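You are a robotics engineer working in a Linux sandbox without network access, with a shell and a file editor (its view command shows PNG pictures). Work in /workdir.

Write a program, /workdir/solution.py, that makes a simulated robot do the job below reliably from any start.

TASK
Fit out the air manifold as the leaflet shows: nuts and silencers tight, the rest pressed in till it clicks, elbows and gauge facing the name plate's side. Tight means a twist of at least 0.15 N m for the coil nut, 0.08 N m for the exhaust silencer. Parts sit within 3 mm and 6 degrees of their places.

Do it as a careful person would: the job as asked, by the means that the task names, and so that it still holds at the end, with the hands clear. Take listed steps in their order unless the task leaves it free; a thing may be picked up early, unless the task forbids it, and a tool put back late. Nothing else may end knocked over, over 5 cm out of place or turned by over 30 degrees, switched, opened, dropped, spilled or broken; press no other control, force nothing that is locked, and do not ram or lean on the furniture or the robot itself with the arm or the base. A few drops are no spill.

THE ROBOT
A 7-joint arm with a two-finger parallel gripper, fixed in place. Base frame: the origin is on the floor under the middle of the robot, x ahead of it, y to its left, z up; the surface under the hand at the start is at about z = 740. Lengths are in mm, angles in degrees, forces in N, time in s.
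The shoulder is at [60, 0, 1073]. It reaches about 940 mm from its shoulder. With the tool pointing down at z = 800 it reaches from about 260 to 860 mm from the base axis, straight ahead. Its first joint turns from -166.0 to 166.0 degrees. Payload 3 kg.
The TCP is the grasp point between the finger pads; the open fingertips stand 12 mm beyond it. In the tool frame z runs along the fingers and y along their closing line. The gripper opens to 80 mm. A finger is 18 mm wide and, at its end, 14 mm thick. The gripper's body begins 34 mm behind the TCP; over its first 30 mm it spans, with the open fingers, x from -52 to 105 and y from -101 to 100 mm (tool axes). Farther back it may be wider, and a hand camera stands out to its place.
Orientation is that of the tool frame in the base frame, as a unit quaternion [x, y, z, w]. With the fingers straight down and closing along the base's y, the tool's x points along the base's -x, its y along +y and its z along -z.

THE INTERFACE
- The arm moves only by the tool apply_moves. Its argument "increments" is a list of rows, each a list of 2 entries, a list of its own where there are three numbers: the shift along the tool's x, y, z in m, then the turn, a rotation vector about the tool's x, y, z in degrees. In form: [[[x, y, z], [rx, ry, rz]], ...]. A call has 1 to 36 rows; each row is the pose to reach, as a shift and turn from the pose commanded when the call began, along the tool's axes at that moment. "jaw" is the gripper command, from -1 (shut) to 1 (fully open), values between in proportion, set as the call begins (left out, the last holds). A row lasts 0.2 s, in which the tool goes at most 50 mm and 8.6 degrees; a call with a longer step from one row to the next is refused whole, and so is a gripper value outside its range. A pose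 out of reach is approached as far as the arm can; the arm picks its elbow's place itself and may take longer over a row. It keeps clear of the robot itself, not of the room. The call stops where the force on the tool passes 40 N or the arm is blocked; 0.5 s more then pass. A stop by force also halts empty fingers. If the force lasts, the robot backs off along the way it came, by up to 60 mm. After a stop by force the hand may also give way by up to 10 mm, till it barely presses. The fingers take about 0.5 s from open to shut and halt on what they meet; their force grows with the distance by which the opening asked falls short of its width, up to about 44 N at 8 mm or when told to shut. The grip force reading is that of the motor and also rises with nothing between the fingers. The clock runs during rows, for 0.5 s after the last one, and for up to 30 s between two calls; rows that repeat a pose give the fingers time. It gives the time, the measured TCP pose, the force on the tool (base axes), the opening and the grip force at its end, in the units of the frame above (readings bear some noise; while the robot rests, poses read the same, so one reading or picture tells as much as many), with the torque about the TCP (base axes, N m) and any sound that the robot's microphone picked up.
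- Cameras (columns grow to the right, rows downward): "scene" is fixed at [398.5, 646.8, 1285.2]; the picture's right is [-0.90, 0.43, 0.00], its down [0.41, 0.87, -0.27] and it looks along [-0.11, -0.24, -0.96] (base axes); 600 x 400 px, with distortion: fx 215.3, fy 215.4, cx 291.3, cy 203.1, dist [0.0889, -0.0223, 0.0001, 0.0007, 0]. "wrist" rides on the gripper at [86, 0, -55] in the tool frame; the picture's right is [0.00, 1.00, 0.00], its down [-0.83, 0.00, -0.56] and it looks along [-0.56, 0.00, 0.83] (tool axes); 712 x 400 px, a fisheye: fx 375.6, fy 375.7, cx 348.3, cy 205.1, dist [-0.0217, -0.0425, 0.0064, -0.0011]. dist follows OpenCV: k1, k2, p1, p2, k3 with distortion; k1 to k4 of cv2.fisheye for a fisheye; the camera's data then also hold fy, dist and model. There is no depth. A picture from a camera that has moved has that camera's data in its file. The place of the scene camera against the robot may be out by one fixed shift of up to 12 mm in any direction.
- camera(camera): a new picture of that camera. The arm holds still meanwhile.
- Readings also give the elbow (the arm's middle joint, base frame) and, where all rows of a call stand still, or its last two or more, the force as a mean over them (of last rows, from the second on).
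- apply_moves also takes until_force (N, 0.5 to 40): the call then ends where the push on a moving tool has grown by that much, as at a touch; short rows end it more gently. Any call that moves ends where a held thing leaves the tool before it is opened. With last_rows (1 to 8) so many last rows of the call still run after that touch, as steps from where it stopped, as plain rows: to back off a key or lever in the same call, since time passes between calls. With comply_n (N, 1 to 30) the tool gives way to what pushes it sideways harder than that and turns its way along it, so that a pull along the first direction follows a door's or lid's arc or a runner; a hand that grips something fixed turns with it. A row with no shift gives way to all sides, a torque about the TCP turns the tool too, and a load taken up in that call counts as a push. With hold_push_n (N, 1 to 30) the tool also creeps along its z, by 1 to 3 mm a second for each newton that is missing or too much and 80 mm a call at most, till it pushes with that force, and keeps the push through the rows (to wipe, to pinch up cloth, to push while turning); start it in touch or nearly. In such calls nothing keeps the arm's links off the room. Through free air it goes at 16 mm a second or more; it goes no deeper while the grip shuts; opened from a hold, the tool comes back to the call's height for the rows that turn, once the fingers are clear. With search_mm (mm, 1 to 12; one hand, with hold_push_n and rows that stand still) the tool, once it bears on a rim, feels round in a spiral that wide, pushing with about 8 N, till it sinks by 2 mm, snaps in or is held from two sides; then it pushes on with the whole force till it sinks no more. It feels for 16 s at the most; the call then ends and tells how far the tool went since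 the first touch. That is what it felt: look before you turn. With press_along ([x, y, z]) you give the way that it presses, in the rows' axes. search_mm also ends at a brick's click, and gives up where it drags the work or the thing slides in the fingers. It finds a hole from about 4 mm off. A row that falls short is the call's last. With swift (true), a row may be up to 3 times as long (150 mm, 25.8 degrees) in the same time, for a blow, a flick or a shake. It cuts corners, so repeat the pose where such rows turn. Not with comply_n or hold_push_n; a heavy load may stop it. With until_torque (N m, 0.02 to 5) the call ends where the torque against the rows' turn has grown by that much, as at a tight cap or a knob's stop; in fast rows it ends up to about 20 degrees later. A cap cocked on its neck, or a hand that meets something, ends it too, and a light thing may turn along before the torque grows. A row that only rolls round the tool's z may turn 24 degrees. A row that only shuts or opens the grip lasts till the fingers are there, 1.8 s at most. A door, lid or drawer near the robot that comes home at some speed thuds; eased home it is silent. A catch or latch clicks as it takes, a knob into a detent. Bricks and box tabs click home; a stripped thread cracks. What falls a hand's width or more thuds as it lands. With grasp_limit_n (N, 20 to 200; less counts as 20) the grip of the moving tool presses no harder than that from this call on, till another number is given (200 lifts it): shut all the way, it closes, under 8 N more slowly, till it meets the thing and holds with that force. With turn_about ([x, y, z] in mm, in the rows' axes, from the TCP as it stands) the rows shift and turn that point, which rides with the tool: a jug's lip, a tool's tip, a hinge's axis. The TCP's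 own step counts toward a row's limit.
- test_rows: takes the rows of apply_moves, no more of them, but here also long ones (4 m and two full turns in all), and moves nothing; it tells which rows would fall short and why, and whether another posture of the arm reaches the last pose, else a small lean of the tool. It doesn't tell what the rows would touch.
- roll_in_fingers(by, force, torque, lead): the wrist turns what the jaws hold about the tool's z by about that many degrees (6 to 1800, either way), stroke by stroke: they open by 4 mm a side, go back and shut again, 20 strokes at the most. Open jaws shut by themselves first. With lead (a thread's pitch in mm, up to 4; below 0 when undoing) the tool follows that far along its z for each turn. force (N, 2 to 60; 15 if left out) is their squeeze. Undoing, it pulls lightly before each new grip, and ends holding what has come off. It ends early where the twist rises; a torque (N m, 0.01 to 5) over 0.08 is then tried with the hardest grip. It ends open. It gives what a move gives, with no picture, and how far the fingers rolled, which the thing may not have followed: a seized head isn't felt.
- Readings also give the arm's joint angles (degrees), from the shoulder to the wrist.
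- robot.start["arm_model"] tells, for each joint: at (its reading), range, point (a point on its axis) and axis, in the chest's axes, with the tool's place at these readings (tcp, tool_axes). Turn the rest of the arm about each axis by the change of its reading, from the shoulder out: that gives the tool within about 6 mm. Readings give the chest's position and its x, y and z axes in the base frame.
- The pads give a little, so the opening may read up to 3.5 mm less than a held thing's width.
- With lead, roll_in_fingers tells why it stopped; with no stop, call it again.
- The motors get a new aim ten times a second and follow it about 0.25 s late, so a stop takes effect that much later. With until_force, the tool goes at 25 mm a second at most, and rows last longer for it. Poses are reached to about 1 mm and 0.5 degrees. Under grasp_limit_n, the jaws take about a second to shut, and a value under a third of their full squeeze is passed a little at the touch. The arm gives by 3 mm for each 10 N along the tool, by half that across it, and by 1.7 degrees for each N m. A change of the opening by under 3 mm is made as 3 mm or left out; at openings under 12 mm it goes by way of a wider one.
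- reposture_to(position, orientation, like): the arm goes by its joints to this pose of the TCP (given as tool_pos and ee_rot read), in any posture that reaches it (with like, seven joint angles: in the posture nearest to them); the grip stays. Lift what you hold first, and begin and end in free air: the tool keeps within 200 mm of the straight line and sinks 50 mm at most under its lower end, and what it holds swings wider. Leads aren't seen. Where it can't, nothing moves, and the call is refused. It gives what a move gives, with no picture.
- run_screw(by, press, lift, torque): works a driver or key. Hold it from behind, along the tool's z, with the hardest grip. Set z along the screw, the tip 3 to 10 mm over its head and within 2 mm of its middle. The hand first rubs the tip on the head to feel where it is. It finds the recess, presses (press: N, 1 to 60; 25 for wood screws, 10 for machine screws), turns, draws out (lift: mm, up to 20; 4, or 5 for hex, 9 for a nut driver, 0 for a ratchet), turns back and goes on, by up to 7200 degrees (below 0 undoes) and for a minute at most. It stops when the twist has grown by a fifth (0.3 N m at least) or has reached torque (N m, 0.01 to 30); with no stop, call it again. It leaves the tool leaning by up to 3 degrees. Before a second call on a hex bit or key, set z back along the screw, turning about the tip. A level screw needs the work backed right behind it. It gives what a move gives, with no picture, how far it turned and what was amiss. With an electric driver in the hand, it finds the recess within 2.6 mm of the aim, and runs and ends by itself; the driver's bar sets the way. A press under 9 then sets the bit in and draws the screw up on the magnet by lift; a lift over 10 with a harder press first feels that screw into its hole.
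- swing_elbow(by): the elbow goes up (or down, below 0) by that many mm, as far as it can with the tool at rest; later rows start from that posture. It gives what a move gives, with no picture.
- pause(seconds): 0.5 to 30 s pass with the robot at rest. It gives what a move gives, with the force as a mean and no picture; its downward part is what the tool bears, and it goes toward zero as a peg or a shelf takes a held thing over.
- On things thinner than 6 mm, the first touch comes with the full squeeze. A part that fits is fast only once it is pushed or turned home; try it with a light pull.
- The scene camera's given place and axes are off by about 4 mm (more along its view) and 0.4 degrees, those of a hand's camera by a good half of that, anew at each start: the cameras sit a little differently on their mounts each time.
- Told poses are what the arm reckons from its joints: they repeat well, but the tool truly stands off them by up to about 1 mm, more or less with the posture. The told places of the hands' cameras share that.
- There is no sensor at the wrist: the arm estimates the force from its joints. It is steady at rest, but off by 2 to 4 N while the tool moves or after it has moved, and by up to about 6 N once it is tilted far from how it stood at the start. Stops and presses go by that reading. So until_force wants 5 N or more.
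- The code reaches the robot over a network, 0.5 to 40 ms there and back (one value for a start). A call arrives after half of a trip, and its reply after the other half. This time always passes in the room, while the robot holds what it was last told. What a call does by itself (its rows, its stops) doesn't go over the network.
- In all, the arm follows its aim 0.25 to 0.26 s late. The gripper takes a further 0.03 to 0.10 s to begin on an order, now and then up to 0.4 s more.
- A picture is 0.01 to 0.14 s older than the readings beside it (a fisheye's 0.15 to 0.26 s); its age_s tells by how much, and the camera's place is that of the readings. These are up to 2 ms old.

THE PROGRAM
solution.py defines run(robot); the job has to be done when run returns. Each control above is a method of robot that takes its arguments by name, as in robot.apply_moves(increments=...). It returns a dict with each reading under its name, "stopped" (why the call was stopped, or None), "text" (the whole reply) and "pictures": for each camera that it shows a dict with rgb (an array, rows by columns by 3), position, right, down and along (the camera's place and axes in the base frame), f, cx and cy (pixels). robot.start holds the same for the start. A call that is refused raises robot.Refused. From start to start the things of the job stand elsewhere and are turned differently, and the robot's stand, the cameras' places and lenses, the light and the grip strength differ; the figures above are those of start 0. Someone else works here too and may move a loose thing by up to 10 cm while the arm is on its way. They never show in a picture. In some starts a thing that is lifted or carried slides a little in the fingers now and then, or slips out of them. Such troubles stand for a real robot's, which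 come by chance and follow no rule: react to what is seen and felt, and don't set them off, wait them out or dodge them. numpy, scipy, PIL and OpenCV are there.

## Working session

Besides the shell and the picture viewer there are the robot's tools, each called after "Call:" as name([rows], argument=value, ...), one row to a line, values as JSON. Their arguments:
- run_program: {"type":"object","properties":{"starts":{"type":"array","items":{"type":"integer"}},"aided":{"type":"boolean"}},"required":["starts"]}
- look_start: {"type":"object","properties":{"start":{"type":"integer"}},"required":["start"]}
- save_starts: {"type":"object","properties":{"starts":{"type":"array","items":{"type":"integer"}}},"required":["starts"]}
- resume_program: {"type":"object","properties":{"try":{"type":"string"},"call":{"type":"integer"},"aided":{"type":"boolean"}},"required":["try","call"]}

Start 0 reads:
t: 0.0
tool_pos: [368.4, 421.5, 1009.1]
ee_rot: [-0.001, 1.0, 0.0, 0.001]
force: [0.0, 0.0, 0.0]
ft_torque: [0.0, 0.0, 0.0]
finger_gap: 80.0
finger_force: 0.1
joint angles: [53.5, -0.2, 0.3, 128.5, -0.1, 51.7, 53.8]
elbow: [107.8, 66.0, 1389.1]
chest position: [0.0, 0.1, 1073.0]
chest axes: [[1.0, 0.0, 0.0], [0.0, 1.0, 0.0], [0.0, 0.0, 1.0]]
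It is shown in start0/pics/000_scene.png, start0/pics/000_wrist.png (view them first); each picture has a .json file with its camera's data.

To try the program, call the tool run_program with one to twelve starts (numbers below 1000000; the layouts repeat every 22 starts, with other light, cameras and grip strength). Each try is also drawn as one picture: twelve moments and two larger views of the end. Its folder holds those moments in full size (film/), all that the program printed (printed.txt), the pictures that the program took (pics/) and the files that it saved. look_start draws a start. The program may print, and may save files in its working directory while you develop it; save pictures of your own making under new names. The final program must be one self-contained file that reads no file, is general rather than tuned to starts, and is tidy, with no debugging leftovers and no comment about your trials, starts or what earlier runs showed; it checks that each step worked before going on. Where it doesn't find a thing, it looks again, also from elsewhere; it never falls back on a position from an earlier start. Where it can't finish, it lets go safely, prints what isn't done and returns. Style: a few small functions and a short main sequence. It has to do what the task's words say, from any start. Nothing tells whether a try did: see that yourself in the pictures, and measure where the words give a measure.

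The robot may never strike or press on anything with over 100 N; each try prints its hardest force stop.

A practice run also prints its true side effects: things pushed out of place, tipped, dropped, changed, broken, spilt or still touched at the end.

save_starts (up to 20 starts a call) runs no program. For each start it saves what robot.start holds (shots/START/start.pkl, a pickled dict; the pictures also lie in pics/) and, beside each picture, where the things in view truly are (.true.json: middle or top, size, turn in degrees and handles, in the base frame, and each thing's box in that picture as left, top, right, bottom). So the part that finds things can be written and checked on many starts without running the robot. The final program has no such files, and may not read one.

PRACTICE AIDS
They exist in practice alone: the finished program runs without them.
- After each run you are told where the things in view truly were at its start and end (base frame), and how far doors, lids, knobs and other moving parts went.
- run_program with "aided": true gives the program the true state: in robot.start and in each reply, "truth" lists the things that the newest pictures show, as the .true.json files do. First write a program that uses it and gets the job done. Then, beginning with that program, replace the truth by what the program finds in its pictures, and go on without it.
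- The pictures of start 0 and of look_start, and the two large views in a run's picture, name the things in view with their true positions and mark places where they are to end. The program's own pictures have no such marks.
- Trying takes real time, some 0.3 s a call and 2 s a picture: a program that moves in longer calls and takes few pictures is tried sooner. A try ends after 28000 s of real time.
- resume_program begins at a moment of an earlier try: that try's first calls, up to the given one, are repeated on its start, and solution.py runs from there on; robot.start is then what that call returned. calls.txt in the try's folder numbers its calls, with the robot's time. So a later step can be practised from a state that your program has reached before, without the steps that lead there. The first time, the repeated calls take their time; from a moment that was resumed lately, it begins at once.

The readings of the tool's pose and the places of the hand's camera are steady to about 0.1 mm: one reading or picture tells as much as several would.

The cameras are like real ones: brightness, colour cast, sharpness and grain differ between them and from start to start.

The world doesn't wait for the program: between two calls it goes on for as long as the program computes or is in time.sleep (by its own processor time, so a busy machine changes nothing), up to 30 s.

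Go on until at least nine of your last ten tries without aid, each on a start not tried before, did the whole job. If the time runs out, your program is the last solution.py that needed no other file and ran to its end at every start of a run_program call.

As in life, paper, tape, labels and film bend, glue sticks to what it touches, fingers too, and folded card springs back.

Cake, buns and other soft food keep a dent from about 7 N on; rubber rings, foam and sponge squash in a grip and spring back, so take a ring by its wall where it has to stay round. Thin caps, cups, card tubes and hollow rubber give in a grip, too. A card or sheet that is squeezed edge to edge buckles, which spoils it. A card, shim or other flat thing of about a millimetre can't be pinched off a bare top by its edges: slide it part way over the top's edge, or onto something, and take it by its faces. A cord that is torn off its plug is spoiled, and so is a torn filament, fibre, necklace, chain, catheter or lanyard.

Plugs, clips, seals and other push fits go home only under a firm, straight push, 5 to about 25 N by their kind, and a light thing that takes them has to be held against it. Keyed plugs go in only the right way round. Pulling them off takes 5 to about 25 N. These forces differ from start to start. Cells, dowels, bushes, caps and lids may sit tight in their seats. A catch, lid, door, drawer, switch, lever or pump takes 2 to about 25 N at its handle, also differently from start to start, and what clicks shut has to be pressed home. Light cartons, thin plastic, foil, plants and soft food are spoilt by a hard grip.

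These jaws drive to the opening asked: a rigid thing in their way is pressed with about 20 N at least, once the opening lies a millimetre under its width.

```bash
cd /workdir; ls -laR . | head -50; cat start0/pics/*.json; nproc; free -g; python3 -c "import cv2, scipy, numpy; print(cv2.__version__, scipy.__version__, numpy.__version__)"
```

```text
.:
total 16
drwxr-xr-x  4 agent agent 4096 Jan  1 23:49 .
drwxr-xr-x 22 root  root  4096 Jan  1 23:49 ..
drwxr-xr-x  2 agent agent 4096 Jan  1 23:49 pics
drwxr-xr-x  3 agent agent 4096 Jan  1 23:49 start0

./pics:
total 8
drwxr-xr-x 2 agent agent 4096 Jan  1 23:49 .
drwxr-xr-x 4 agent agent 4096 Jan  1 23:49 ..

./start0:
total 12
drwxr-xr-x 3 agent agent 4096 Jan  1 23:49 .
drwxr-xr-x 4 agent agent 4096 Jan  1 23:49 ..
drwxr-xr-x 2 agent agent 4096 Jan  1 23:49 pics

./start0/pics:
total 760
drwxr-xr-x 2 agent agent   4096 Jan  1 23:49 .
drwxr-xr-x 3 agent agent   4096 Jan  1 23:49 ..
-rw-r--r-- 1 agent agent    273 Jan  1  1970 000_scene.json
-rw-r--r-- 1 agent agent 367852 Jan  1  1970 000_scene.png
-rw-r--r-- 1 agent agent    272 Jan  1  1970 000_wrist.json
-rw-r--r-- 1 agent agent 391281 Jan  1  1970 000_wrist.png
{"position": [398.5, 646.8, 1285.2], "right": [-0.9043, 0.427, 0.0], "down": [0.4115, 0.8716, -0.2662], "along": [-0.1137, -0.2407, -0.9639], "f": 215.3, "cx": 291.3, "cy": 203.1, "fy": 215.4, "dist": [0.0889, -0.0223, 0.0001, 0.0007, 0], "model": "radial", "age_s": 0.072}{"position": [281.6, 421.4, 1064.3], "right": [-0.0007, 1.0, 0.0012], "down": [0.8269, -0.0001, 0.5623], "along": [0.5623, 0.0014, -0.8269], "f": 375.6, "cx": 348.3, "cy": 205.1, "fy": 375.7, "dist": [-0.0217, -0.0425, 0.0064, -0.0011], "model": "fisheye", "age_s": 0.249}2
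               total        used        free      shared  buff/cache   available
Mem:               3           0           3           0           0           3
Swap:              0           0           0
4.12.0 1.16.1 2.3.5
```

View /workdir/start0/pics/000_scene.png

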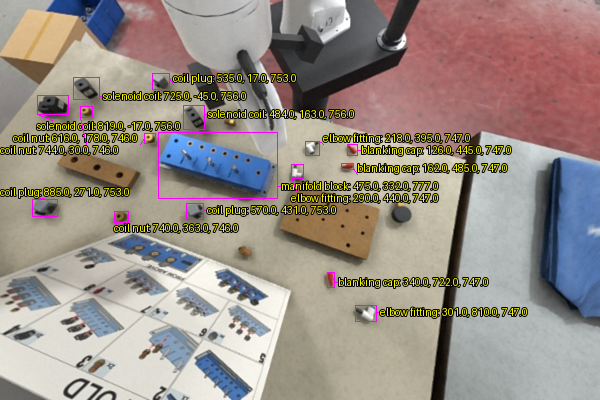

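View /workdir/start0/pics/000_wrist.png

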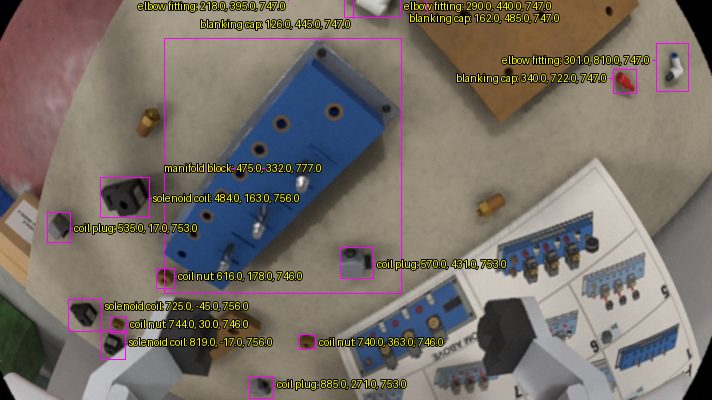

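Call:
save_starts(starts=[0,1,2,3,4,5,6,7,8,9,10])

```text
shots/0: start.pkl, pics/000_scene.true.json, pics/000_wrist.true.json
shots/1: start.pkl, pics/000_scene.true.json, pics/000_wrist.true.json
shots/2: start.pkl, pics/000_scene.true.json, pics/000_wrist.true.json
shots/3: start.pkl, pics/000_scene.true.json, pics/000_wrist.true.json
shots/4: start.pkl, pics/000_scene.true.json, pics/000_wrist.true.json
shots/5: start.pkl, pics/000_scene.true.json, pics/000_wrist.true.json
shots/6: start.pkl, pics/000_scene.true.json, pics/000_wrist.true.json
shots/7: start.pkl, pics/000_scene.true.json, pics/000_wrist.true.json
shots/8: start.pkl, pics/000_scene.true.json, pics/000_wrist.true.json
shots/9: start.pkl, pics/000_scene.true.json, pics/000_wrist.true.json
shots/10: start.pkl, pics/000_scene.true.json, pics/000_wrist.true.json
```

Call:
save_starts(starts=[11,12,13,14,15,16,17,18,19,20,21])

```text
shots/11: start.pkl, pics/000_scene.true.json, pics/000_wrist.true.json
shots/12: start.pkl, pics/000_scene.true.json, pics/000_wrist.true.json
shots/13: start.pkl, pics/000_scene.true.json, pics/000_wrist.true.json
shots/14: start.pkl, pics/000_scene.true.json, pics/000_wrist.true.json
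shots/15: start.pkl, pics/000_scene.true.json, pics/000_wrist.true.json
shots/16: start.pkl, pics/000_scene.true.json, pics/000_wrist.true.json
shots/17: start.pkl, pics/000_scene.true.json, pics/000_wrist.true.json
shots/18: start.pkl, pics/000_scene.true.json, pics/000_wrist.true.json
shots/19: start.pkl, pics/000_scene.true.json, pics/000_wrist.true.json
shots/20: start.pkl, pics/000_scene.true.json, pics/000_wrist.true.json
shots/21: start.pkl, pics/000_scene.true.json, pics/000_wrist.true.json
```

```bash
cd /workdir; ls -R shots/0; cat shots/0/pics/000_scene.true.json; echo; python3 -c "
import pickle
s=pickle.load(open('shots/0/start.pkl','rb'))
for k,v in s.items():
    if k=='pictures':
        for c,p in v.items(): print(c,{a:(b if a!='rgb' else b.shape) for a,b in p.items()})
    else: print(k,v)
"; pip list 2>/dev/null; which gcc g++ cc
```

```text
shots/0:
pics
start.pkl

shots/0/pics:
000_scene.json
000_scene.png
000_scene.true.json
000_wrist.json
000_wrist.png
000_wrist.true.json
{"time_s": 0.0, "things": [{"name": "manifold block", "centre": [475.0, 332.0, 777.0], "size": [300.0, 100.0, 75.0], "yaw": -42.0, "tilt": 0, "foot_top_z": [740.0, 815.0], "box": [158, 132, 277, 198]}, {"name": "solenoid coil", "centre": [819.0, -17.0, 756.0], "size": [28.0, 60.0, 32.0], "yaw": -111.0, "tilt": 0, "foot_top_z": [740.0, 772.0], "box": [37, 95, 68, 114]}, {"name": "solenoid coil", "centre": [484.0, 163.0, 756.0], "size": [28.0, 60.0, 32.0], "yaw": -170.0, "tilt": 0, "foot_top_z": [740.0, 772.0], "box": [183, 105, 204, 129]}, {"name": "solenoid coil", "centre": [725.0, -45.0, 756.0], "size": [28.0, 60.0, 32.0], "yaw": -166.0, "tilt": 0, "foot_top_z": [740.0, 772.0], "box": [73, 77, 99, 99]}, {"name": "coil nut", "centre": [740.0, 363.0, 746.0], "size": [23.0, 23.0,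 12.0], "yaw": 96.0, "tilt": 0, "foot_top_z": [740.0, 752.0], "box": [114, 211, 128, 222]}, {"name": "coil plug", "centre": [885.0, 271.0, 753.0], "size": [26.0, 31.0, 35.0], "yaw": 83.0, "tilt": 90, "foot_top_z": [740.0, 766.0], "box": [32, 199, 57, 216]}, {"name": "elbow fitting", "centre": [290.0, 440.0, 747.0], "size": [14.0, 30.0, 38.0], "yaw": 149.0, "tilt": 90, "foot_top_z": [740.0, 754.0], "box": [291, 164, 303, 178]}, {"name": "blanking cap", "centre": [340.0, 722.0, 747.0], "size": [14.0, 14.0, 30.0], "yaw": 71.0, "tilt": 90, "foot_top_z": [740.0, 754.0], "box": [327, 272, 334, 287]}, {"name": "coil nut", "centre": [616.0, 178.0, 746.0], "size": [23.0, 23.0, 12.0], "yaw": -101.0, "tilt": 0, "foot_top_z": [740.0, 752.0], "box": [144, 133, 155, 143]}, {"name": "coil plug", "centre": [535.0, 17.0, 753.0], "size": [26.0, 31.0, 35.0], "yaw": -17.0, "tilt": 90, "foot_top_z": [740.0, 766.0], "box": [152, 73, 169, 89]}, {"name": "elbow fitting", "centre": [301.0, 810.0, 747.0], "size": [14.0, 30.0, 38.0], "yaw": -144.0, "tilt": 90, "foot_top_z": [740.0, 754.0], "box": [355, 305, 376, 321]}, {"name": "blanking cap", "centre": [162.0, 485.0, 747.0], "size": [14.0, 14.0, 30.0], "yaw": -19.0, "tilt": 90, "foot_top_z": [740.0, 754.0], "box": [341, 163, 353, 169]}, {"name": "coil nut", "centre": [744.0, 30.0, 746.0], "size": [23.0, 23.0, 12.0], "yaw": 70.0, "tilt": 0, "foot_top_z": [740.0, 752.0], "box": [80, 106, 92, 117]}, {"name": "coil plug", "centre": [570.0, 431.0, 753.0], "size": [26.0, 31.0, 35.0], "yaw": 135.0, "tilt": 90, "foot_top_z": [740.0, 766.0], "box": [186, 203, 203, 219]}, {"name": "elbow fitting", "centre": [218.0, 395.0, 747.0], "size": [14.0, 30.0, 38.0], "yaw": 91.0, "tilt": 90, "foot_top_z": [740.0, 754.0], "box": [305, 141, 319, 155]}, {"name": "blanking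 cap", "centre": [126.0, 445.0, 747.0], "size": [14.0, 14.0, 30.0], "yaw": -77.0, "tilt": 90, "foot_top_z": [740.0, 754.0], "box": [347, 144, 357, 155]}]}
stopped None
text t: 0.0
tool_pos: [368.4, 421.5, 1009.1]
ee_rot: [-0.001, 1.0, 0.0, 0.001]
force: [0.0, 0.0, 0.0]
ft_torque: [0.0, 0.0, 0.0]
finger_gap: 80.0
finger_force: 0.1
joint angles: [53.5, -0.2, 0.3, 128.5, -0.1, 51.7, 53.8]
elbow: [107.8, 66.0, 1389.1]
chest position: [0.0, 0.1, 1073.0]
chest axes: [[1.0, 0.0, 0.0], [0.0, 1.0, 0.0], [0.0, 0.0, 1.0]]
t 0.0
tool_pos [368.4, 421.5, 1009.1]
ee_rot [-0.001, 1.0, 0.0, 0.001]
force [0.0, 0.0, 0.0]
ft_torque [0.0, 0.0, 0.0]
finger_gap 80.0
finger_force 0.1
joint angles [53.5, -0.2, 0.3, 128.5, -0.1, 51.7, 53.8]
elbow [107.8, 66.0, 1389.1]
chest position [0.0, 0.1, 1073.0]
chest axes [[1.0, 0.0, 0.0], [0.0, 1.0, 0.0], [0.0, 0.0, 1.0]]
scene {'position': array([ 398.5,  646.8, 1285.2]), 'right': array([-0.9043,  0.427 ,  0.    ]), 'down': array([ 0.4115,  0.8716, -0.2662]), 'along': array([-0.1137, -0.2407, -0.9639]), 'f': 215.3, 'cx': 291.3, 'cy': 203.1, 'fy': 215.4, 'dist': array([ 0.0889, -0.0223,  0.0001,  0.0007,  0.    ]), 'model': 'radial', 'age_s': 0.072, 'rgb': (400, 600, 3)}
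wrist {'position': array([ 281.6,  421.4, 1064.3]), 'right': array([-7.0e-04,  1.0e+00,  1.2e-03]), 'down': array([ 8.269e-01, -1.000e-04,  5.623e-01]), 'along': array([ 0.5623,  0.0014, -0.8269]), 'f': 375.6, 'cx': 348.3, 'cy': 205.1, 'fy': 375.7, 'dist': array([-0.0217, -0.0425,  0.0064, -0.0011]), 'model': 'fisheye', 'age_s': 0.249, 'rgb': (400, 712, 3)}
arm_model {'at': [53.49, -0.16, 0.35, 128.45, -0.06, 51.67, 53.82], 'range': [[-164.0, 164.0], [-99.0, 99.0], [-164.0, 164.0], [6.0, 174.0], [-164.0, 164.0], [-33.0, 179.0], [-209.0, 119.0]], 'point': [[60.0, 0.0, 0.0], [60.0, 0.0, 0.0], [59.5, -0.7, 316.0], [108.2, 65.9, 316.2], [316.2, 350.5, 143.0], [316.2, 350.5, 143.0], [368.1, 421.6, 36.1]], 'axis': [[0.0, 0.0, 1.0], [-0.8038, 0.595, 0.0], [-0.0017, -0.0022, 1.0], [-0.8074, 0.5901, 0.0], [0.4631, 0.6336, -0.6197], [-0.8078, 0.5895, -0.0009], [0.0011, 0.0, -1.0]], 'slides': [False, False, False, False, False, False, False], 'tcp': [368.3, 421.6, -63.9], 'tool_axes': [[-1.0, -0.0011, -0.0011], [-0.0011, 1.0, 0.0], [0.0011, 0.0, -1.0]]}which: no gcc in (/usr/local/sbin:/usr/local/bin:/usr/sbin:/usr/bin:/sbin:/bin)
which: no g++ in (/usr/local/sbin:/usr/local/bin:/usr/sbin:/usr/bin:/sbin:/bin)
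which: no cc in (/usr/local/sbin:/usr/local/bin:/usr/sbin:/usr/bin:/sbin:/bin)
```

```bash
cd /workdir; python3 -c "
import sys; print(sys.version); 
import pkgutil; print(sorted(m.name for m in pkgutil.iter_modules() if 'site-packages' in str(m.module_finder.path) or 'dist-packages' in str(m.module_finder.path)))
"
cat > /tmp/m.py <<'E'
import pickle, numpy as np, cv2, json
ims=[];ws=[]
for i in range(22):
    s=pickle.load(open(f'shots/{i}/start.pkl','rb'))
    ims.append(s['pictures']['scene']['rgb'][:,:,::-1].copy()); ws.append(s['pictures']['wrist']['rgb'][:,:,::-1].copy())
    cv2.putText(ims[-1],str(i),(5,25),0,1,(0,255,255),2);cv2.putText(ws[-1],str(i),(5,25),0,1,(0,255,255),2)
    print(i,s['tool_pos'],s['ee_rot'],s['joint angles'],s['chest position'],s['pictures']['scene']['position'],s['pictures']['scene']['along'],s['pictures']['scene']['f'],s['pictures']['wrist']['f'],ims[-1].shape,ws[-1].shape)
for k in range(4):
    a=ims[6*k:6*k+6]
    while len(a)<6:a.append(np.zeros_like(a[0]))
    cv2.imwrite(f'/tmp/sc{k}.png',np.vstack([np.hstack(a[:3]),np.hstack(a[3:])]))
    a=ws[6*k:6*k+6]
    while len(a)<6:a.append(np.zeros_like(a[0]))
    cv2.imwrite(f'/tmp/wr{k}.png',np.vstack([np.hstack(a[:2]),np.hstack(a[2:4]),np.hstack(a[4:])]))
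E
python3 /tmp/m.py
```

```text
3.13.15 (main, Aug  5 2026, 12:25:43) [GCC 15.3.0]
['OpenGL', 'PIL', 'absl', 'etils', 'fsspec', 'glfw', 'importlib_resources', 'mujoco', 'numpy', 'scipy', 'typing_extensions', 'zipp']
0 [368.4, 421.5, 1009.1] [-0.001, 1.0, 0.0, 0.001] [53.5, -0.2, 0.3, 128.5, -0.1, 51.7, 53.8] [0.0, 0.1, 1073.0] [ 398.5  646.8 1285.2] [-0.1137 -0.2407 -0.9639] 215.3 375.6 (400, 600, 3) (400, 712, 3)
1 [415.3, 250.9, 1064.5] [0.001, 1.0, -0.001, 0.0] [33.3, -19.0, 1.8, 140.0, 0.7, 59.1, 34.8] [0.1, 0.0, 1072.9] [ 219.2 -488.9 1450.9] [-0.0637  0.8407 -0.5378] 254.2 375.6 (400, 600, 3) (400, 712, 3)
2 [362.8, -123.0, 1085.0] [0.001, 1.0, 0.0, 0.0] [-10.0, -42.2, -10.8, 154.1, -7.7, 67.7, -15.0] [0.0, -0.1, 1073.1] [ 226.7  495.3 1447.7] [ 0.5064 -0.3606 -0.7833] 274.5 375.6 (400, 600, 3) (400, 712, 3)
3 [75.7, 438.3, 1083.4] [0.0, 1.0, 0.0, 0.0] [66.9, -20.6, 19.6, 137.4, 7.6, 62.4, 81.7] [0.1, -0.1, 1073.1] [ 398.1  498.4 1445. ] [-0.1479 -0.1166 -0.9821] 210.3 375.6 (400, 600, 3) (400, 712, 3)
4 [402.0, 272.0, 997.3] [0.0, 1.0, 0.0, 0.0] [37.5, -13.2, 1.0, 145.2, 0.3, 48.0, 38.3] [0.2, -0.1, 1073.0] [ 396.4  645.1 1286.2] [-0.2708 -0.3694 -0.8889] 250.5 375.6 (400, 600, 3) (400, 712, 3)
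5 [380.1, 301.8, 999.0] [-0.002, 1.0, 0.0, 0.0] [42.2, -12.9, 1.2, 144.5, 0.3, 48.3, 42.9] [-0.1, 0.1, 1073.0] [ 397.7 -489.4 1290.4] [-0.1739  0.7993 -0.5752] 221.3 375.6 (400, 600, 3) (400, 712, 3)
6 [426.2, 232.2, 1002.5] [0.0, 1.0, 0.0, 0.0] [31.9, -14.3, 0.5, 145.4, 0.2, 48.9, 32.3] [0.1, -0.1, 1073.0] [ 222.   649.4 1284.9] [ 0.1474 -0.0448 -0.9881] 195.5 375.6 (400, 600, 3) (400, 712, 3)
7 [499.3, 196.7, 1008.5] [0.0, 1.0, 0.0, 0.001] [24.0, -6.8, 0.2, 136.4, 0.0, 50.3, 24.1] [0.0, -0.1, 1073.0] [  56.   492.  1289.3] [ 0.4568 -0.6004 -0.6564] 250.4 375.6 (400, 600, 3) (400, 712, 3)
8 [191.6, 355.9, 1054.9] [-0.001, 1.0, 0.0, 0.0] [68.2, -28.8, 1.4, 149.9, 0.8, 58.9, 69.0] [-0.0, 0.0, 1073.1] [ 220.2  498.1 1296.2] [ 0.0122 -0.1435 -0.9896] 203.5 375.6 (400, 600, 3) (400, 712, 3)
9 [402.5, 270.8, 1081.6] [0.0, 1.0, 0.0, 0.0] [36.3, -19.7, 1.9, 138.0, 0.7, 61.6, 37.8] [0.1, 0.1, 1072.8] [  54.1  503.3 1285.9] [ 0.3116  0.2469 -0.9176] 195.5 375.6 (400, 600, 3) (400, 712, 3)
10 [455.2, 129.5, 1015.1] [-0.001, 1.0, 0.0, -0.001] [17.7, -18.6, 0.4, 147.5, 0.2, 51.2, 17.9] [0.0, -0.0, 1073.0] [  56.3  499.9 1286.4] [ 0.4782 -0.0044 -0.8782] 197.7 375.6 (400, 600, 3) (400, 712, 3)
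11 [2.7, 382.3, 1013.3] [-0.002, 1.0, 0.001, 0.0] [59.6, -30.4, 38.7, 151.8, 22.7, 54.9, 80.5] [-0.0, 0.1, 1072.9] [ 399.2  497.7 1445. ] [-0.0565 -0.1722 -0.9835] 253.1 375.6 (400, 600, 3) (400, 712, 3)
12 [370.4, 314.1, 1008.6] [0.0, 1.0, 0.0, 0.0] [44.3, -13.5, 1.0, 143.6, 0.3, 49.9, 45.1] [0.1, 0.0, 1073.0] [  61.1 -645.5 1452.3] [ 0.834   0.3389 -0.4355] 251.1 375.6 (400, 600, 3) (400, 712, 3)
13 [495.1, -29.3, 1090.7] [0.0, 1.0, 0.0, 0.0] [-1.5, -20.2, -2.2, 137.1, -0.8, 63.1, -3.2] [0.0, 0.0, 1072.9] [  58.7  649.8 1448. ] [ 0.6574 -0.0139 -0.7534] 197.5 375.6 (400, 600, 3) (400, 712, 3)
14 [153.3, 445.3, 1080.4] [0.0, 1.0, 0.001, 0.0] [77.1, -16.3, 1.0, 135.1, 0.3, 61.2, 77.9] [-0.0, -0.2, 1072.9] [ 398.2 -488.4 1451.9] [-0.1344  0.8769 -0.4616] 245.0 375.6 (400, 600, 3) (400, 712, 3)
15 [389.5, 129.7, 1086.9] [0.0, 1.0, 0.0, 0.0] [21.7, -35.7, -0.2, 150.2, -0.1, 65.6, 21.6] [0.1, -0.0, 1072.9] [ 225.3  644.5 1447.3] [ 0.4033 -0.4218 -0.812 ] 224.1 375.6 (400, 600, 3) (400, 712, 3)
16 [346.3, 439.9, 1089.0] [-0.001, 1.0, 0.0, 0.0] [56.6, -4.7, 0.3, 121.3, 0.0, 63.4, 56.9] [0.0, 0.1, 1072.9] [  54.8  642.6 1288.1] [ 0.357  -0.5609 -0.747 ] 246.8 375.6 (400, 600, 3) (400, 712, 3)
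17 [200.6, 320.6, 1013.6] [-0.001, 1.0, 0.0, 0.0] [66.2, -31.4, 0.1, 158.4, 0.0, 53.0, 66.2] [-0.2, -0.1, 1073.1] [ 399.3  646.9 1296.4] [-0.0524 -0.2353 -0.9705] 195.5 375.6 (400, 600, 3) (400, 712, 3)
18 [252.4, 318.6, 1023.3] [0.0, 1.0, 0.0, 0.0] [58.0, -27.8, 0.9, 154.1, 0.5, 53.7, 58.4] [-0.1, 0.1, 1073.0] [ 225.7  647.1 1286.4] [ 0.428  -0.2214 -0.8762] 195.5 375.6 (400, 600, 3) (400, 712, 3)
19 [223.6, 322.2, 1006.1] [0.0, 1.0, 0.0, 0.0] [62.2, -28.3, 0.9, 157.3, 0.5, 51.1, 62.7] [0.0, 0.0, 1073.0] [ 217.   645.2 1446. ] [-0.2307 -0.3642 -0.9023] 235.3 375.6 (400, 600, 3) (400, 712, 3)
20 [362.2, 425.0, 997.5] [-0.001, 1.0, 0.0, 0.0] [53.1, 0.7, 1.5, 129.3, 0.0, 50.0, 54.6] [-0.1, -0.1, 1073.0] [ 399.1  646.7 1285.2] [-0.0694 -0.2447 -0.9671] 218.6 375.6 (400, 600, 3) (400, 712, 3)
21 [431.2, -15.2, 1067.7] [0.0, 1.0, 0.0, 0.001] [-1.4, -31.3, -0.8, 149.9, -0.5, 61.3, -2.0] [-0.1, -0.1, 1073.1] [  58.   497.9 1287.7] [ 0.6088 -0.1575 -0.7775] 207.8 375.6 (400, 600, 3) (400, 712, 3)
```

View /tmp/sc0.png

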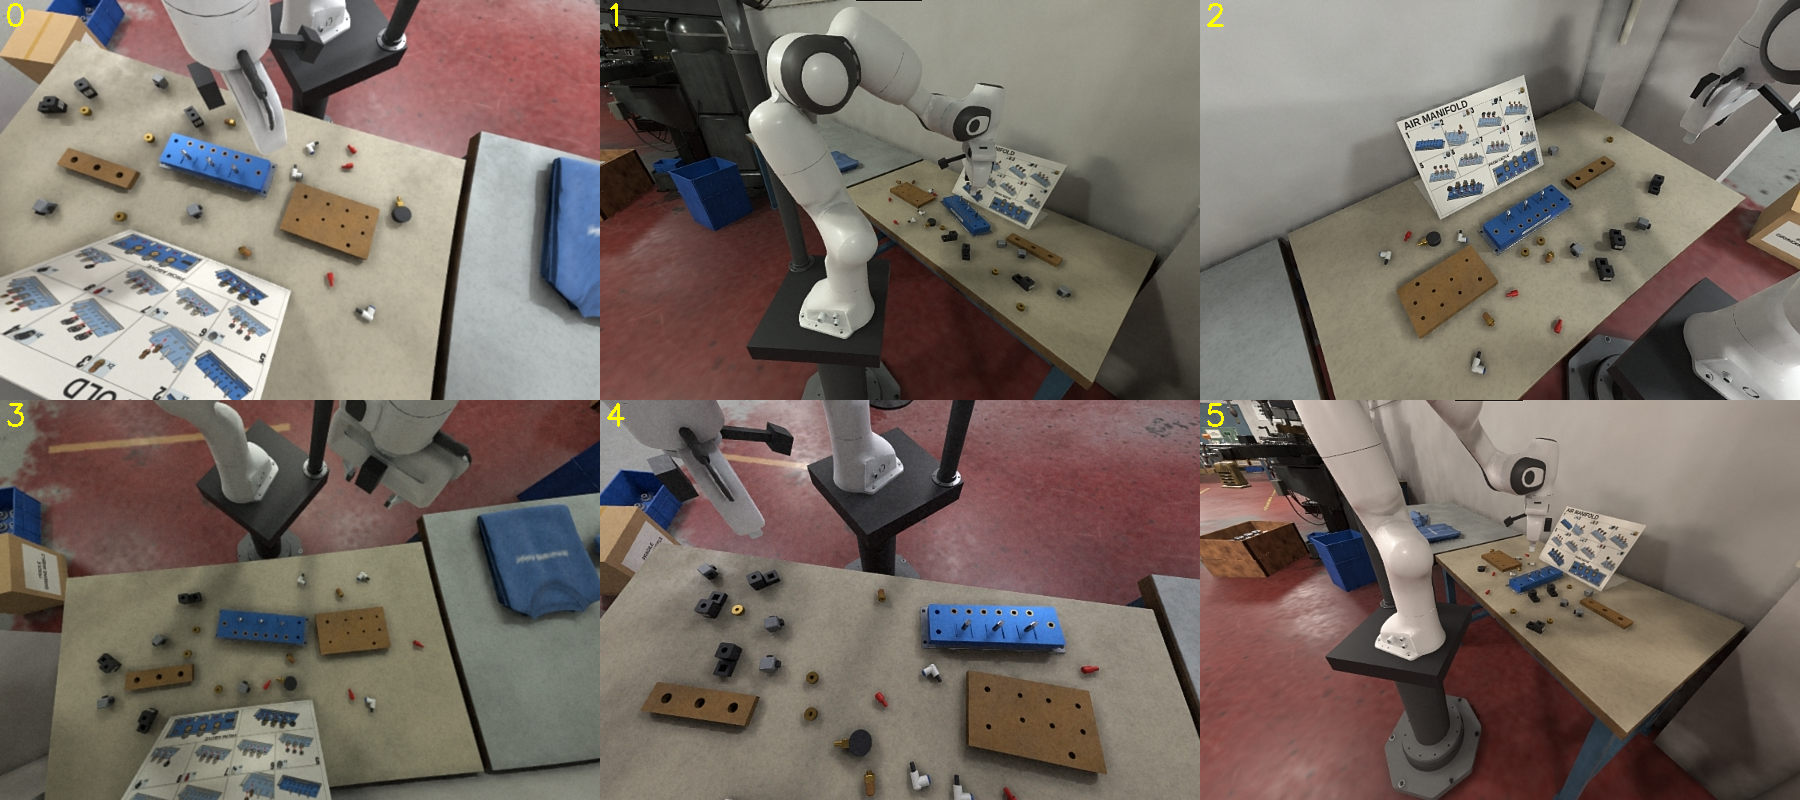

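View /tmp/wr0.png

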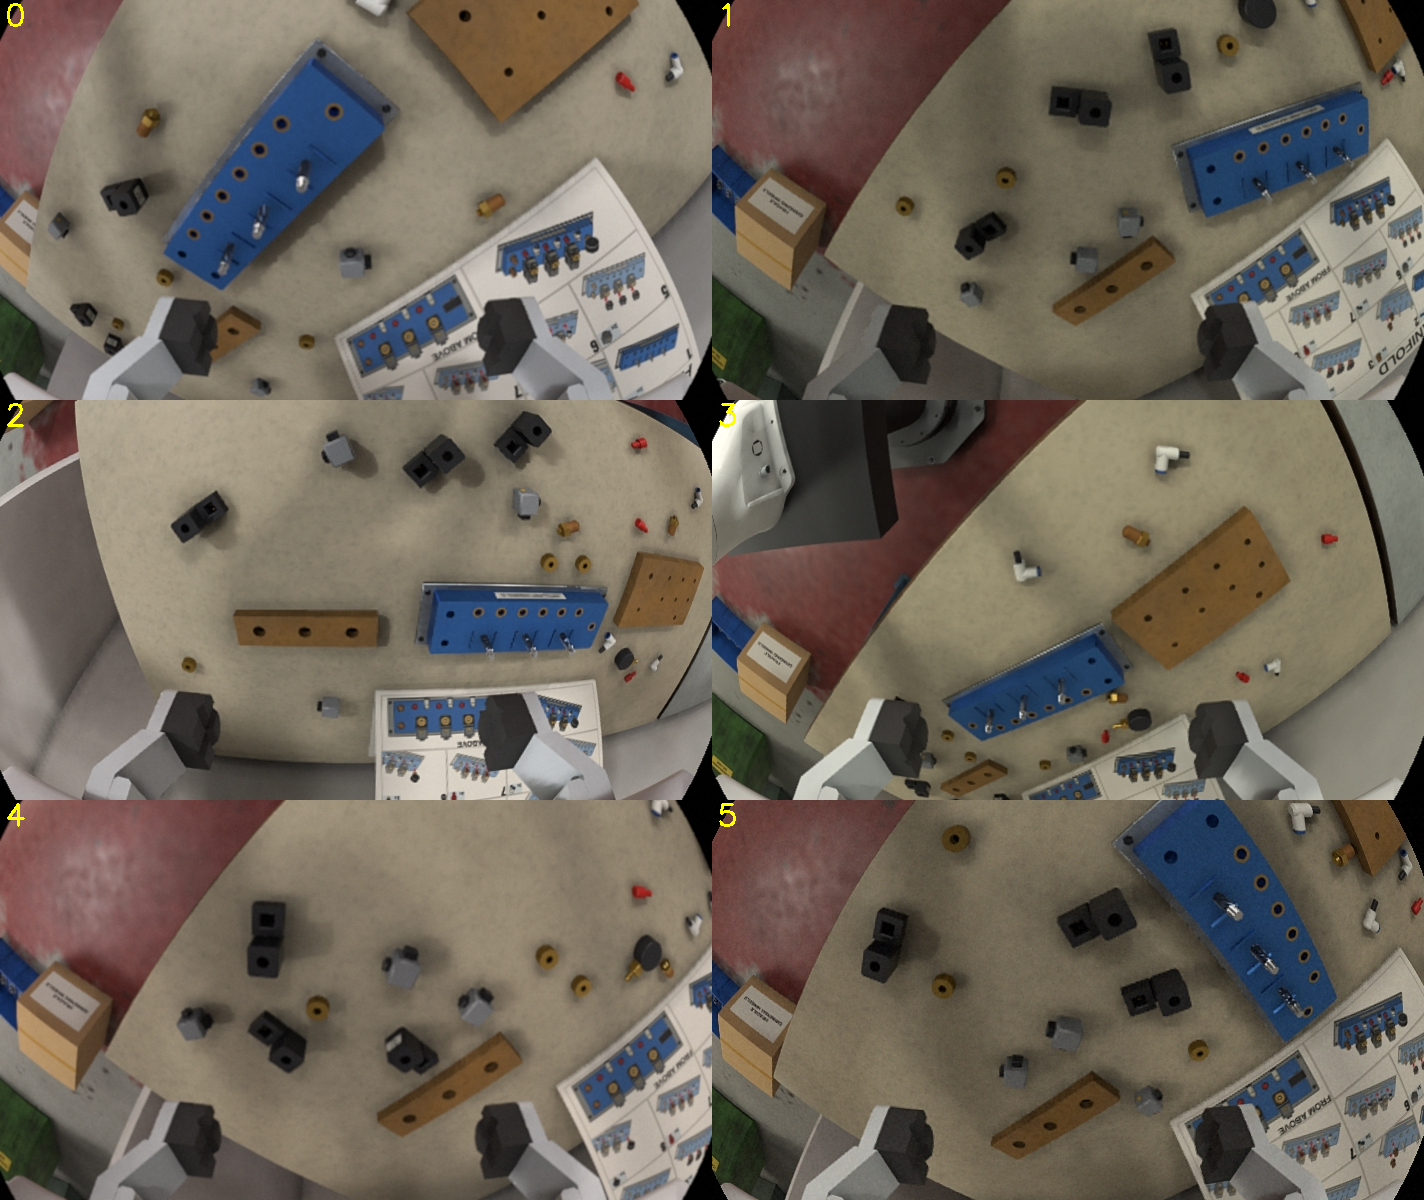

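View /tmp/sc1.png

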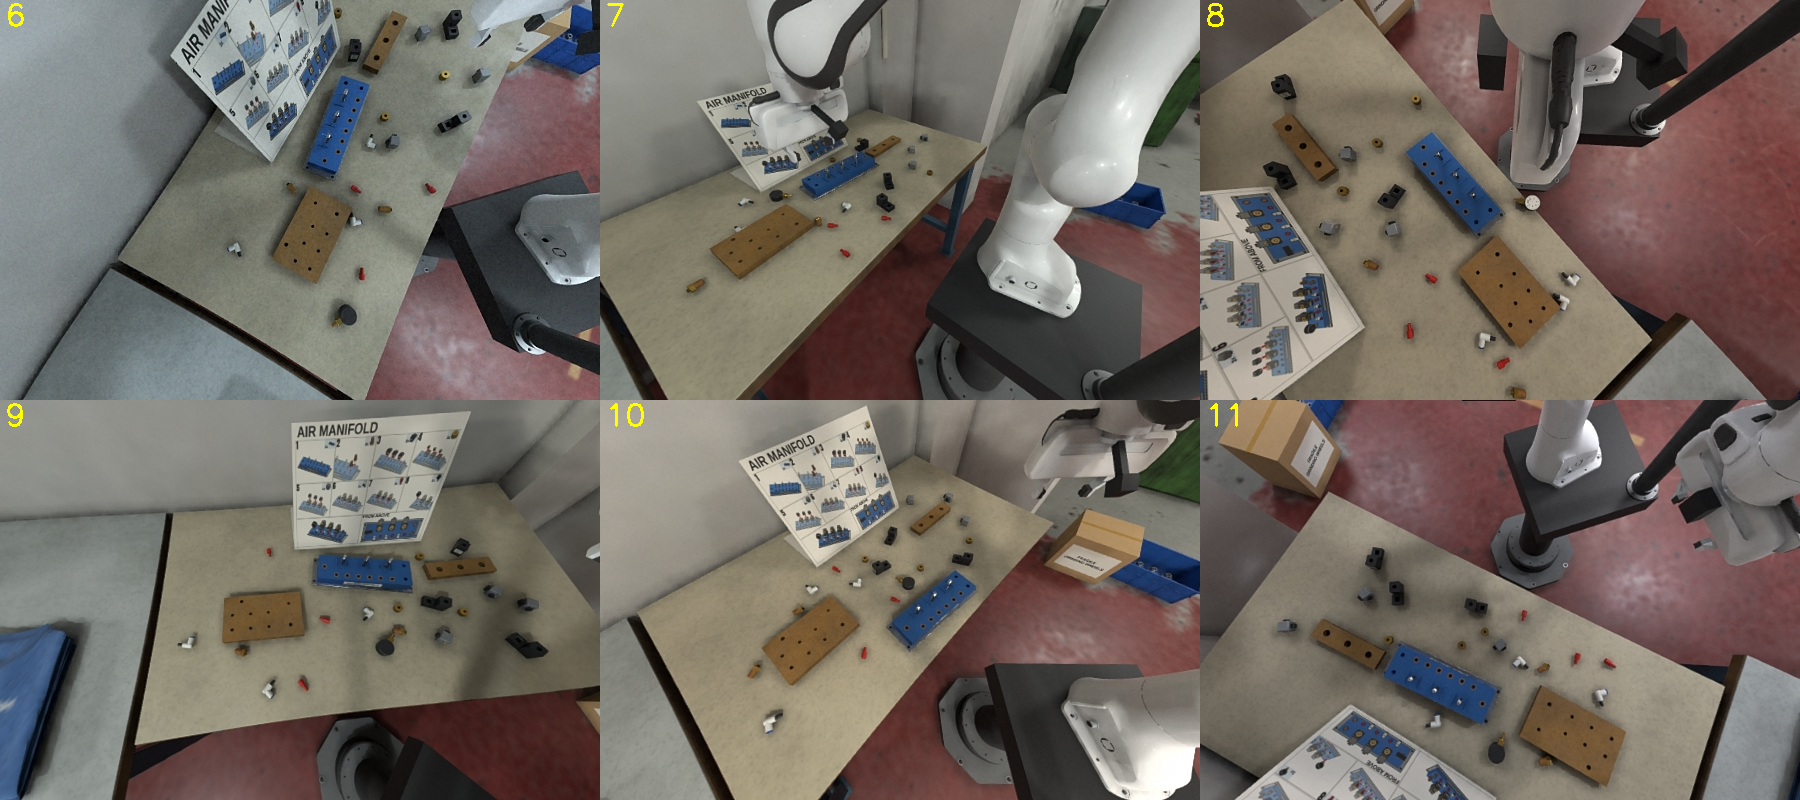

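View /tmp/sc2.png

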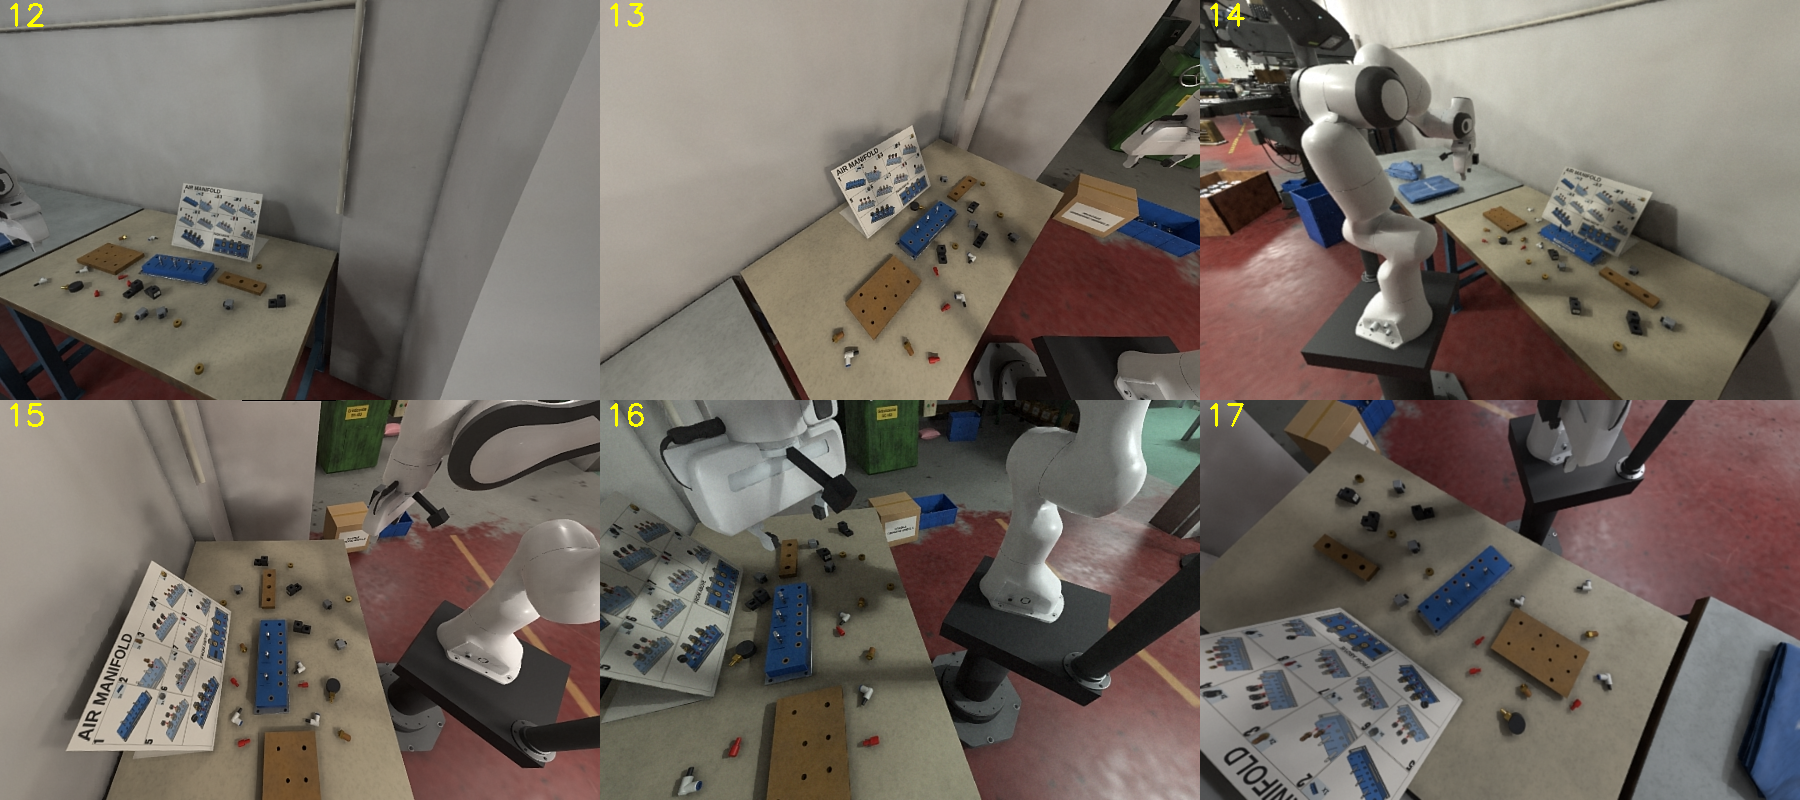

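```bash
cd /workdir; cat > /tmp/m.py <<'E'
import json,collections,numpy as np
for i in range(22):
    th={}
    for c in('scene','wrist'):
        for t in json.load(open(f'shots/{i}/pics/000_{c}.true.json'))['things']:
            th[(t['name'],tuple(t['centre']))]=t
    cnt=collections.Counter(k[0] for k in th)
    b=[t for t in th.values() if t['name']=='manifold block']
    r=[np.hypot(t['centre'][0]-60,t['centre'][1]) for t in th.values()]
    print(i,[(t['centre'],t['yaw'],t['size']) for t in b],dict(cnt).values(),round(min(r)),round(max(r)), sorted({(t['name'],t['tilt'],tuple(t['size']),tuple(t['foot_top_z'])) for t in th.values()}) if i<2 else {(t['name'][-4:],t['tilt']) for t in th.values()})
E
python3 /tmp/m.py
```

```text
0 [([475.0, 332.0, 777.0], -42.0, [300.0, 100.0, 75.0])] dict_values([1, 3, 3, 3, 3, 3]) 425 868 [('blanking cap', 90, (14.0, 14.0, 30.0), (740.0, 754.0)), ('coil nut', 0, (23.0, 23.0, 12.0), (740.0, 752.0)), ('coil plug', 90, (26.0, 31.0, 35.0), (740.0, 766.0)), ('elbow fitting', 90, (14.0, 30.0, 38.0), (740.0, 754.0)), ('manifold block', 0, (300.0, 100.0, 75.0), (740.0, 815.0)), ('solenoid coil', 0, (28.0, 60.0, 32.0), (740.0, 772.0))]
1 [([491.0, 532.0, 777.0], -67.0, [300.0, 100.0, 75.0])] dict_values([1, 3, 3, 3, 3, 3]) 457 803 [('blanking cap', 90, (14.0, 14.0, 30.0), (740.0, 754.0)), ('coil nut', 0, (23.0, 23.0, 12.0), (740.0, 752.0)), ('coil plug', 90, (26.0, 31.0, 35.0), (740.0, 766.0)), ('elbow fitting', 90, (14.0, 30.0, 38.0), (740.0, 754.0)), ('manifold block', 0, (300.0, 100.0, 75.0), (740.0, 815.0)), ('solenoid coil', 0, (28.0, 60.0, 32.0), (740.0, 772.0))]
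2 [([565.0, 120.0, 777.0], -90.0, [300.0, 100.0, 75.0])] dict_values([1, 3, 3, 3, 3, 3]) 268 820 {('lock', 0), ('coil', 0), ('plug', 90), (' nut', 0), (' cap', 90), ('ting', 90)}
3 [([413.0, 397.0, 777.0], 123.0, [300.0, 100.0, 75.0])] dict_values([1, 3, 3, 3, 3, 3]) 424 864 {('lock', 0), ('coil', 0), ('plug', 90), (' nut', 0), (' cap', 90), ('ting', 90)}
4 [([95.0, 606.0, 777.0], -37.0, [300.0, 100.0, 75.0])] dict_values([1, 3, 3, 3, 3, 3]) 434 863 {('lock', 0), ('coil', 0), ('plug', 90), (' nut', 0), (' cap', 90), ('ting', 90)}
5 [([412.0, 484.0, 777.0], -134.0, [300.0, 100.0, 75.0])] dict_values([1, 3, 3, 3, 3, 3]) 350 829 {('lock', 0), ('coil', 0), ('plug', 90), (' nut', 0), (' cap', 90), ('ting', 90)}
6 [([473.0, 433.0, 777.0], -38.0, [300.0, 100.0, 75.0])] dict_values([1, 3, 3, 3, 3, 3]) 303 825 {('lock', 0), ('coil', 0), ('plug', 90), (' nut', 0), (' cap', 90), ('ting', 90)}
7 [([675.0, -14.0, 777.0], 84.0, [300.0, 100.0, 75.0])] dict_values([1, 3, 3, 3, 3, 3]) 345 795 {('lock', 0), ('coil', 0), ('plug', 90), (' nut', 0), (' cap', 90), ('ting', 90)}
8 [([330.0, 383.0, 777.0], 136.0, [300.0, 100.0, 75.0])] dict_values([1, 3, 3, 3, 3, 3]) 429 813 {('lock', 0), ('coil', 0), ('plug', 90), (' nut', 0), (' cap', 90), ('ting', 90)}
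9 [([453.0, 541.0, 777.0], -57.0, [300.0, 100.0, 75.0])] dict_values([1, 3, 3, 3, 3, 3]) 448 866 {('lock', 0), ('coil', 0), ('plug', 90), (' nut', 0), (' cap', 90), ('ting', 90)}
10 [([326.0, 353.0, 777.0], -50.0, [300.0, 100.0, 75.0])] dict_values([1, 3, 3, 3, 3, 3]) 442 864 {('lock', 0), ('coil', 0), ('plug', 90), (' nut', 0), (' cap', 90), ('ting', 90)}
11 [([549.0, 526.0, 777.0], -42.0, [300.0, 100.0, 75.0])] dict_values([1, 3, 3, 3, 3, 3]) 486 866 {('lock', 0), ('coil', 0), ('plug', 90), (' nut', 0), (' cap', 90), ('ting', 90)}
12 [([659.0, 100.0, 777.0], 98.0, [300.0, 100.0, 75.0])] dict_values([1, 3, 3, 3, 3, 3]) 384 830 {('lock', 0), ('coil', 0), ('plug', 90), (' nut', 0), (' cap', 90), ('ting', 90)}
13 [([527.0, 484.0, 777.0], -45.0, [300.0, 100.0, 75.0])] dict_values([1, 3, 3, 3, 3, 3]) 447 837 {('lock', 0), ('coil', 0), ('plug', 90), (' nut', 0), (' cap', 90), ('ting', 90)}
14 [([615.0, 478.0, 777.0], -42.0, [300.0, 100.0, 75.0])] dict_values([1, 3, 3, 3, 3, 3]) 465 863 {('lock', 0), ('coil', 0), ('plug', 90), (' nut', 0), (' cap', 90), ('ting', 90)}
15 [([456.0, 484.0, 777.0], -45.0, [300.0, 100.0, 75.0])] dict_values([1, 3, 3, 3, 3, 3]) 380 831 {('lock', 0), ('coil', 0), ('plug', 90), (' nut', 0), (' cap', 90), ('ting', 90)}
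16 [([491.0, 449.0, 777.0], -45.0, [300.0, 100.0, 75.0])] dict_values([1, 3, 3, 3, 3, 3]) 346 825 {('lock', 0), ('coil', 0), ('plug', 90), (' nut', 0), (' cap', 90), ('ting', 90)}
17 [([431.0, 452.0, 777.0], 31.0, [300.0, 100.0, 75.0])] dict_values([1, 3, 3, 3, 3, 3]) 489 826 {('lock', 0), ('coil', 0), ('plug', 90), (' nut', 0), (' cap', 90), ('ting', 90)}
18 [([475.0, 395.0, 777.0], 70.0, [300.0, 100.0, 75.0])] dict_values([1, 3, 3, 3, 3, 3]) 480 878 {('lock', 0), ('coil', 0), ('plug', 90), (' nut', 0), (' cap', 90), ('ting', 90)}
19 [([475.0, 423.0, 777.0], -39.0, [300.0, 100.0, 75.0])] dict_values([1, 3, 3, 3, 3, 3]) 314 799 {('lock', 0), ('coil', 0), ('plug', 90), (' nut', 0), (' cap', 90), ('ting', 4), ('ting', 90)}
20 [([340.0, 329.0, 777.0], 136.0, [300.0, 100.0, 75.0])] dict_values([1, 3, 3, 3, 3, 3]) 427 848 {('lock', 0), ('coil', 0), ('plug', 90), (' nut', 0), (' cap', 90), ('ting', 90)}
21 [([472.0, 341.0, 777.0], -42.0, [300.0, 100.0, 75.0])] dict_values([1, 3, 3, 3, 3, 3]) 335 860 {('lock', 0), ('coil', 0), ('plug', 90), (' nut', 0), (' cap', 90), ('ting', 90)}
```

```bash
mkdir -p /workdir/dev; cd /workdir; cat > dev/lib0.py <<'E'
import numpy as np, cv2, json, pickle
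from scipy.spatial.transform import Rotation as Rot
CAM_P=np.array([86.,0,-55]); 
CAM_R=np.array([[0,1,0],[-0.8269,0,-0.5623],[-0.5623,0,0.8269]]).T
def down(yaw,pitch=0):
    # yaw 0: camera looks toward +x ; pitch>0: tool z leans toward camera's look direction
    return Rot.from_euler('z',yaw,degrees=True).as_matrix()@Rot.from_euler('y',-pitch,degrees=True).as_matrix()@np.diag([-1.,1,-1])
class Arm:
    def __init__(s,robot):
        s.r=robot; s.take(robot.start); s.n=0; s.log=[]
    def take(s,o):
        s.o=o; s.p=np.array(o['tool_pos'],float); s.R=Rot.from_quat(o['ee_rot']).as_matrix(); return o
    def go(s,p,R=None,step=45,astep=8,**kw):
        R=s.R if R is None else R
        for _ in range(4):
            d=s.R.T@(np.array(p,float)-s.p); rv=Rot.from_matrix(s.R.T@R).as_rotvec(degrees=True)
            n=max(1,int(np.ceil(max(np.linalg.norm(d)/step,np.linalg.norm(rv)/astep))))
            m=min(n,36)
            rows=[[(d*k/n/1000).tolist(),(rv*k/n).tolist()] for k in range(1,m+1)]
            o=s.take(s.r.apply_moves(increments=rows,**kw))
            if m==n: break
        print('go',np.round(p,1),'->',s.p,'angerr',round(np.degrees(Rot.from_matrix(s.R.T@R).magnitude()),2),o['stopped'],o['t'],o['force'],o['joint angles'])
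        return o
    def cam_at(s,target,dist,R):
        along=R@CAM_R[:,2]
        return np.array(target,float)-along*dist-R@CAM_P
    def snap(s,name,cam='wrist'):
        o=s.r.camera(camera=cam)
        pickle.dump(o,open(f'{name}.pkl','wb'))
        return o
E
cat dev/lib0.py > solution.py; cat >> solution.py <<'E'
def run(robot):
    a=Arm(robot)
    print([m for m in dir(robot) if not m.startswith('_')])
    o=a.go([480,100,1000],down(0,20)); print(o['text'],o.keys(), o['pictures'].keys())
    o=a.snap('l0'); print(o['text'],o.keys())
    a.go([560,100,1000],down(0,25)); a.snap('l1')
    a.go([600,180,980],down(0,25)); a.snap('l2')
    a.go([600,20,980],down(0,25)); a.snap('l3')
E
```

```text
(no output)
```

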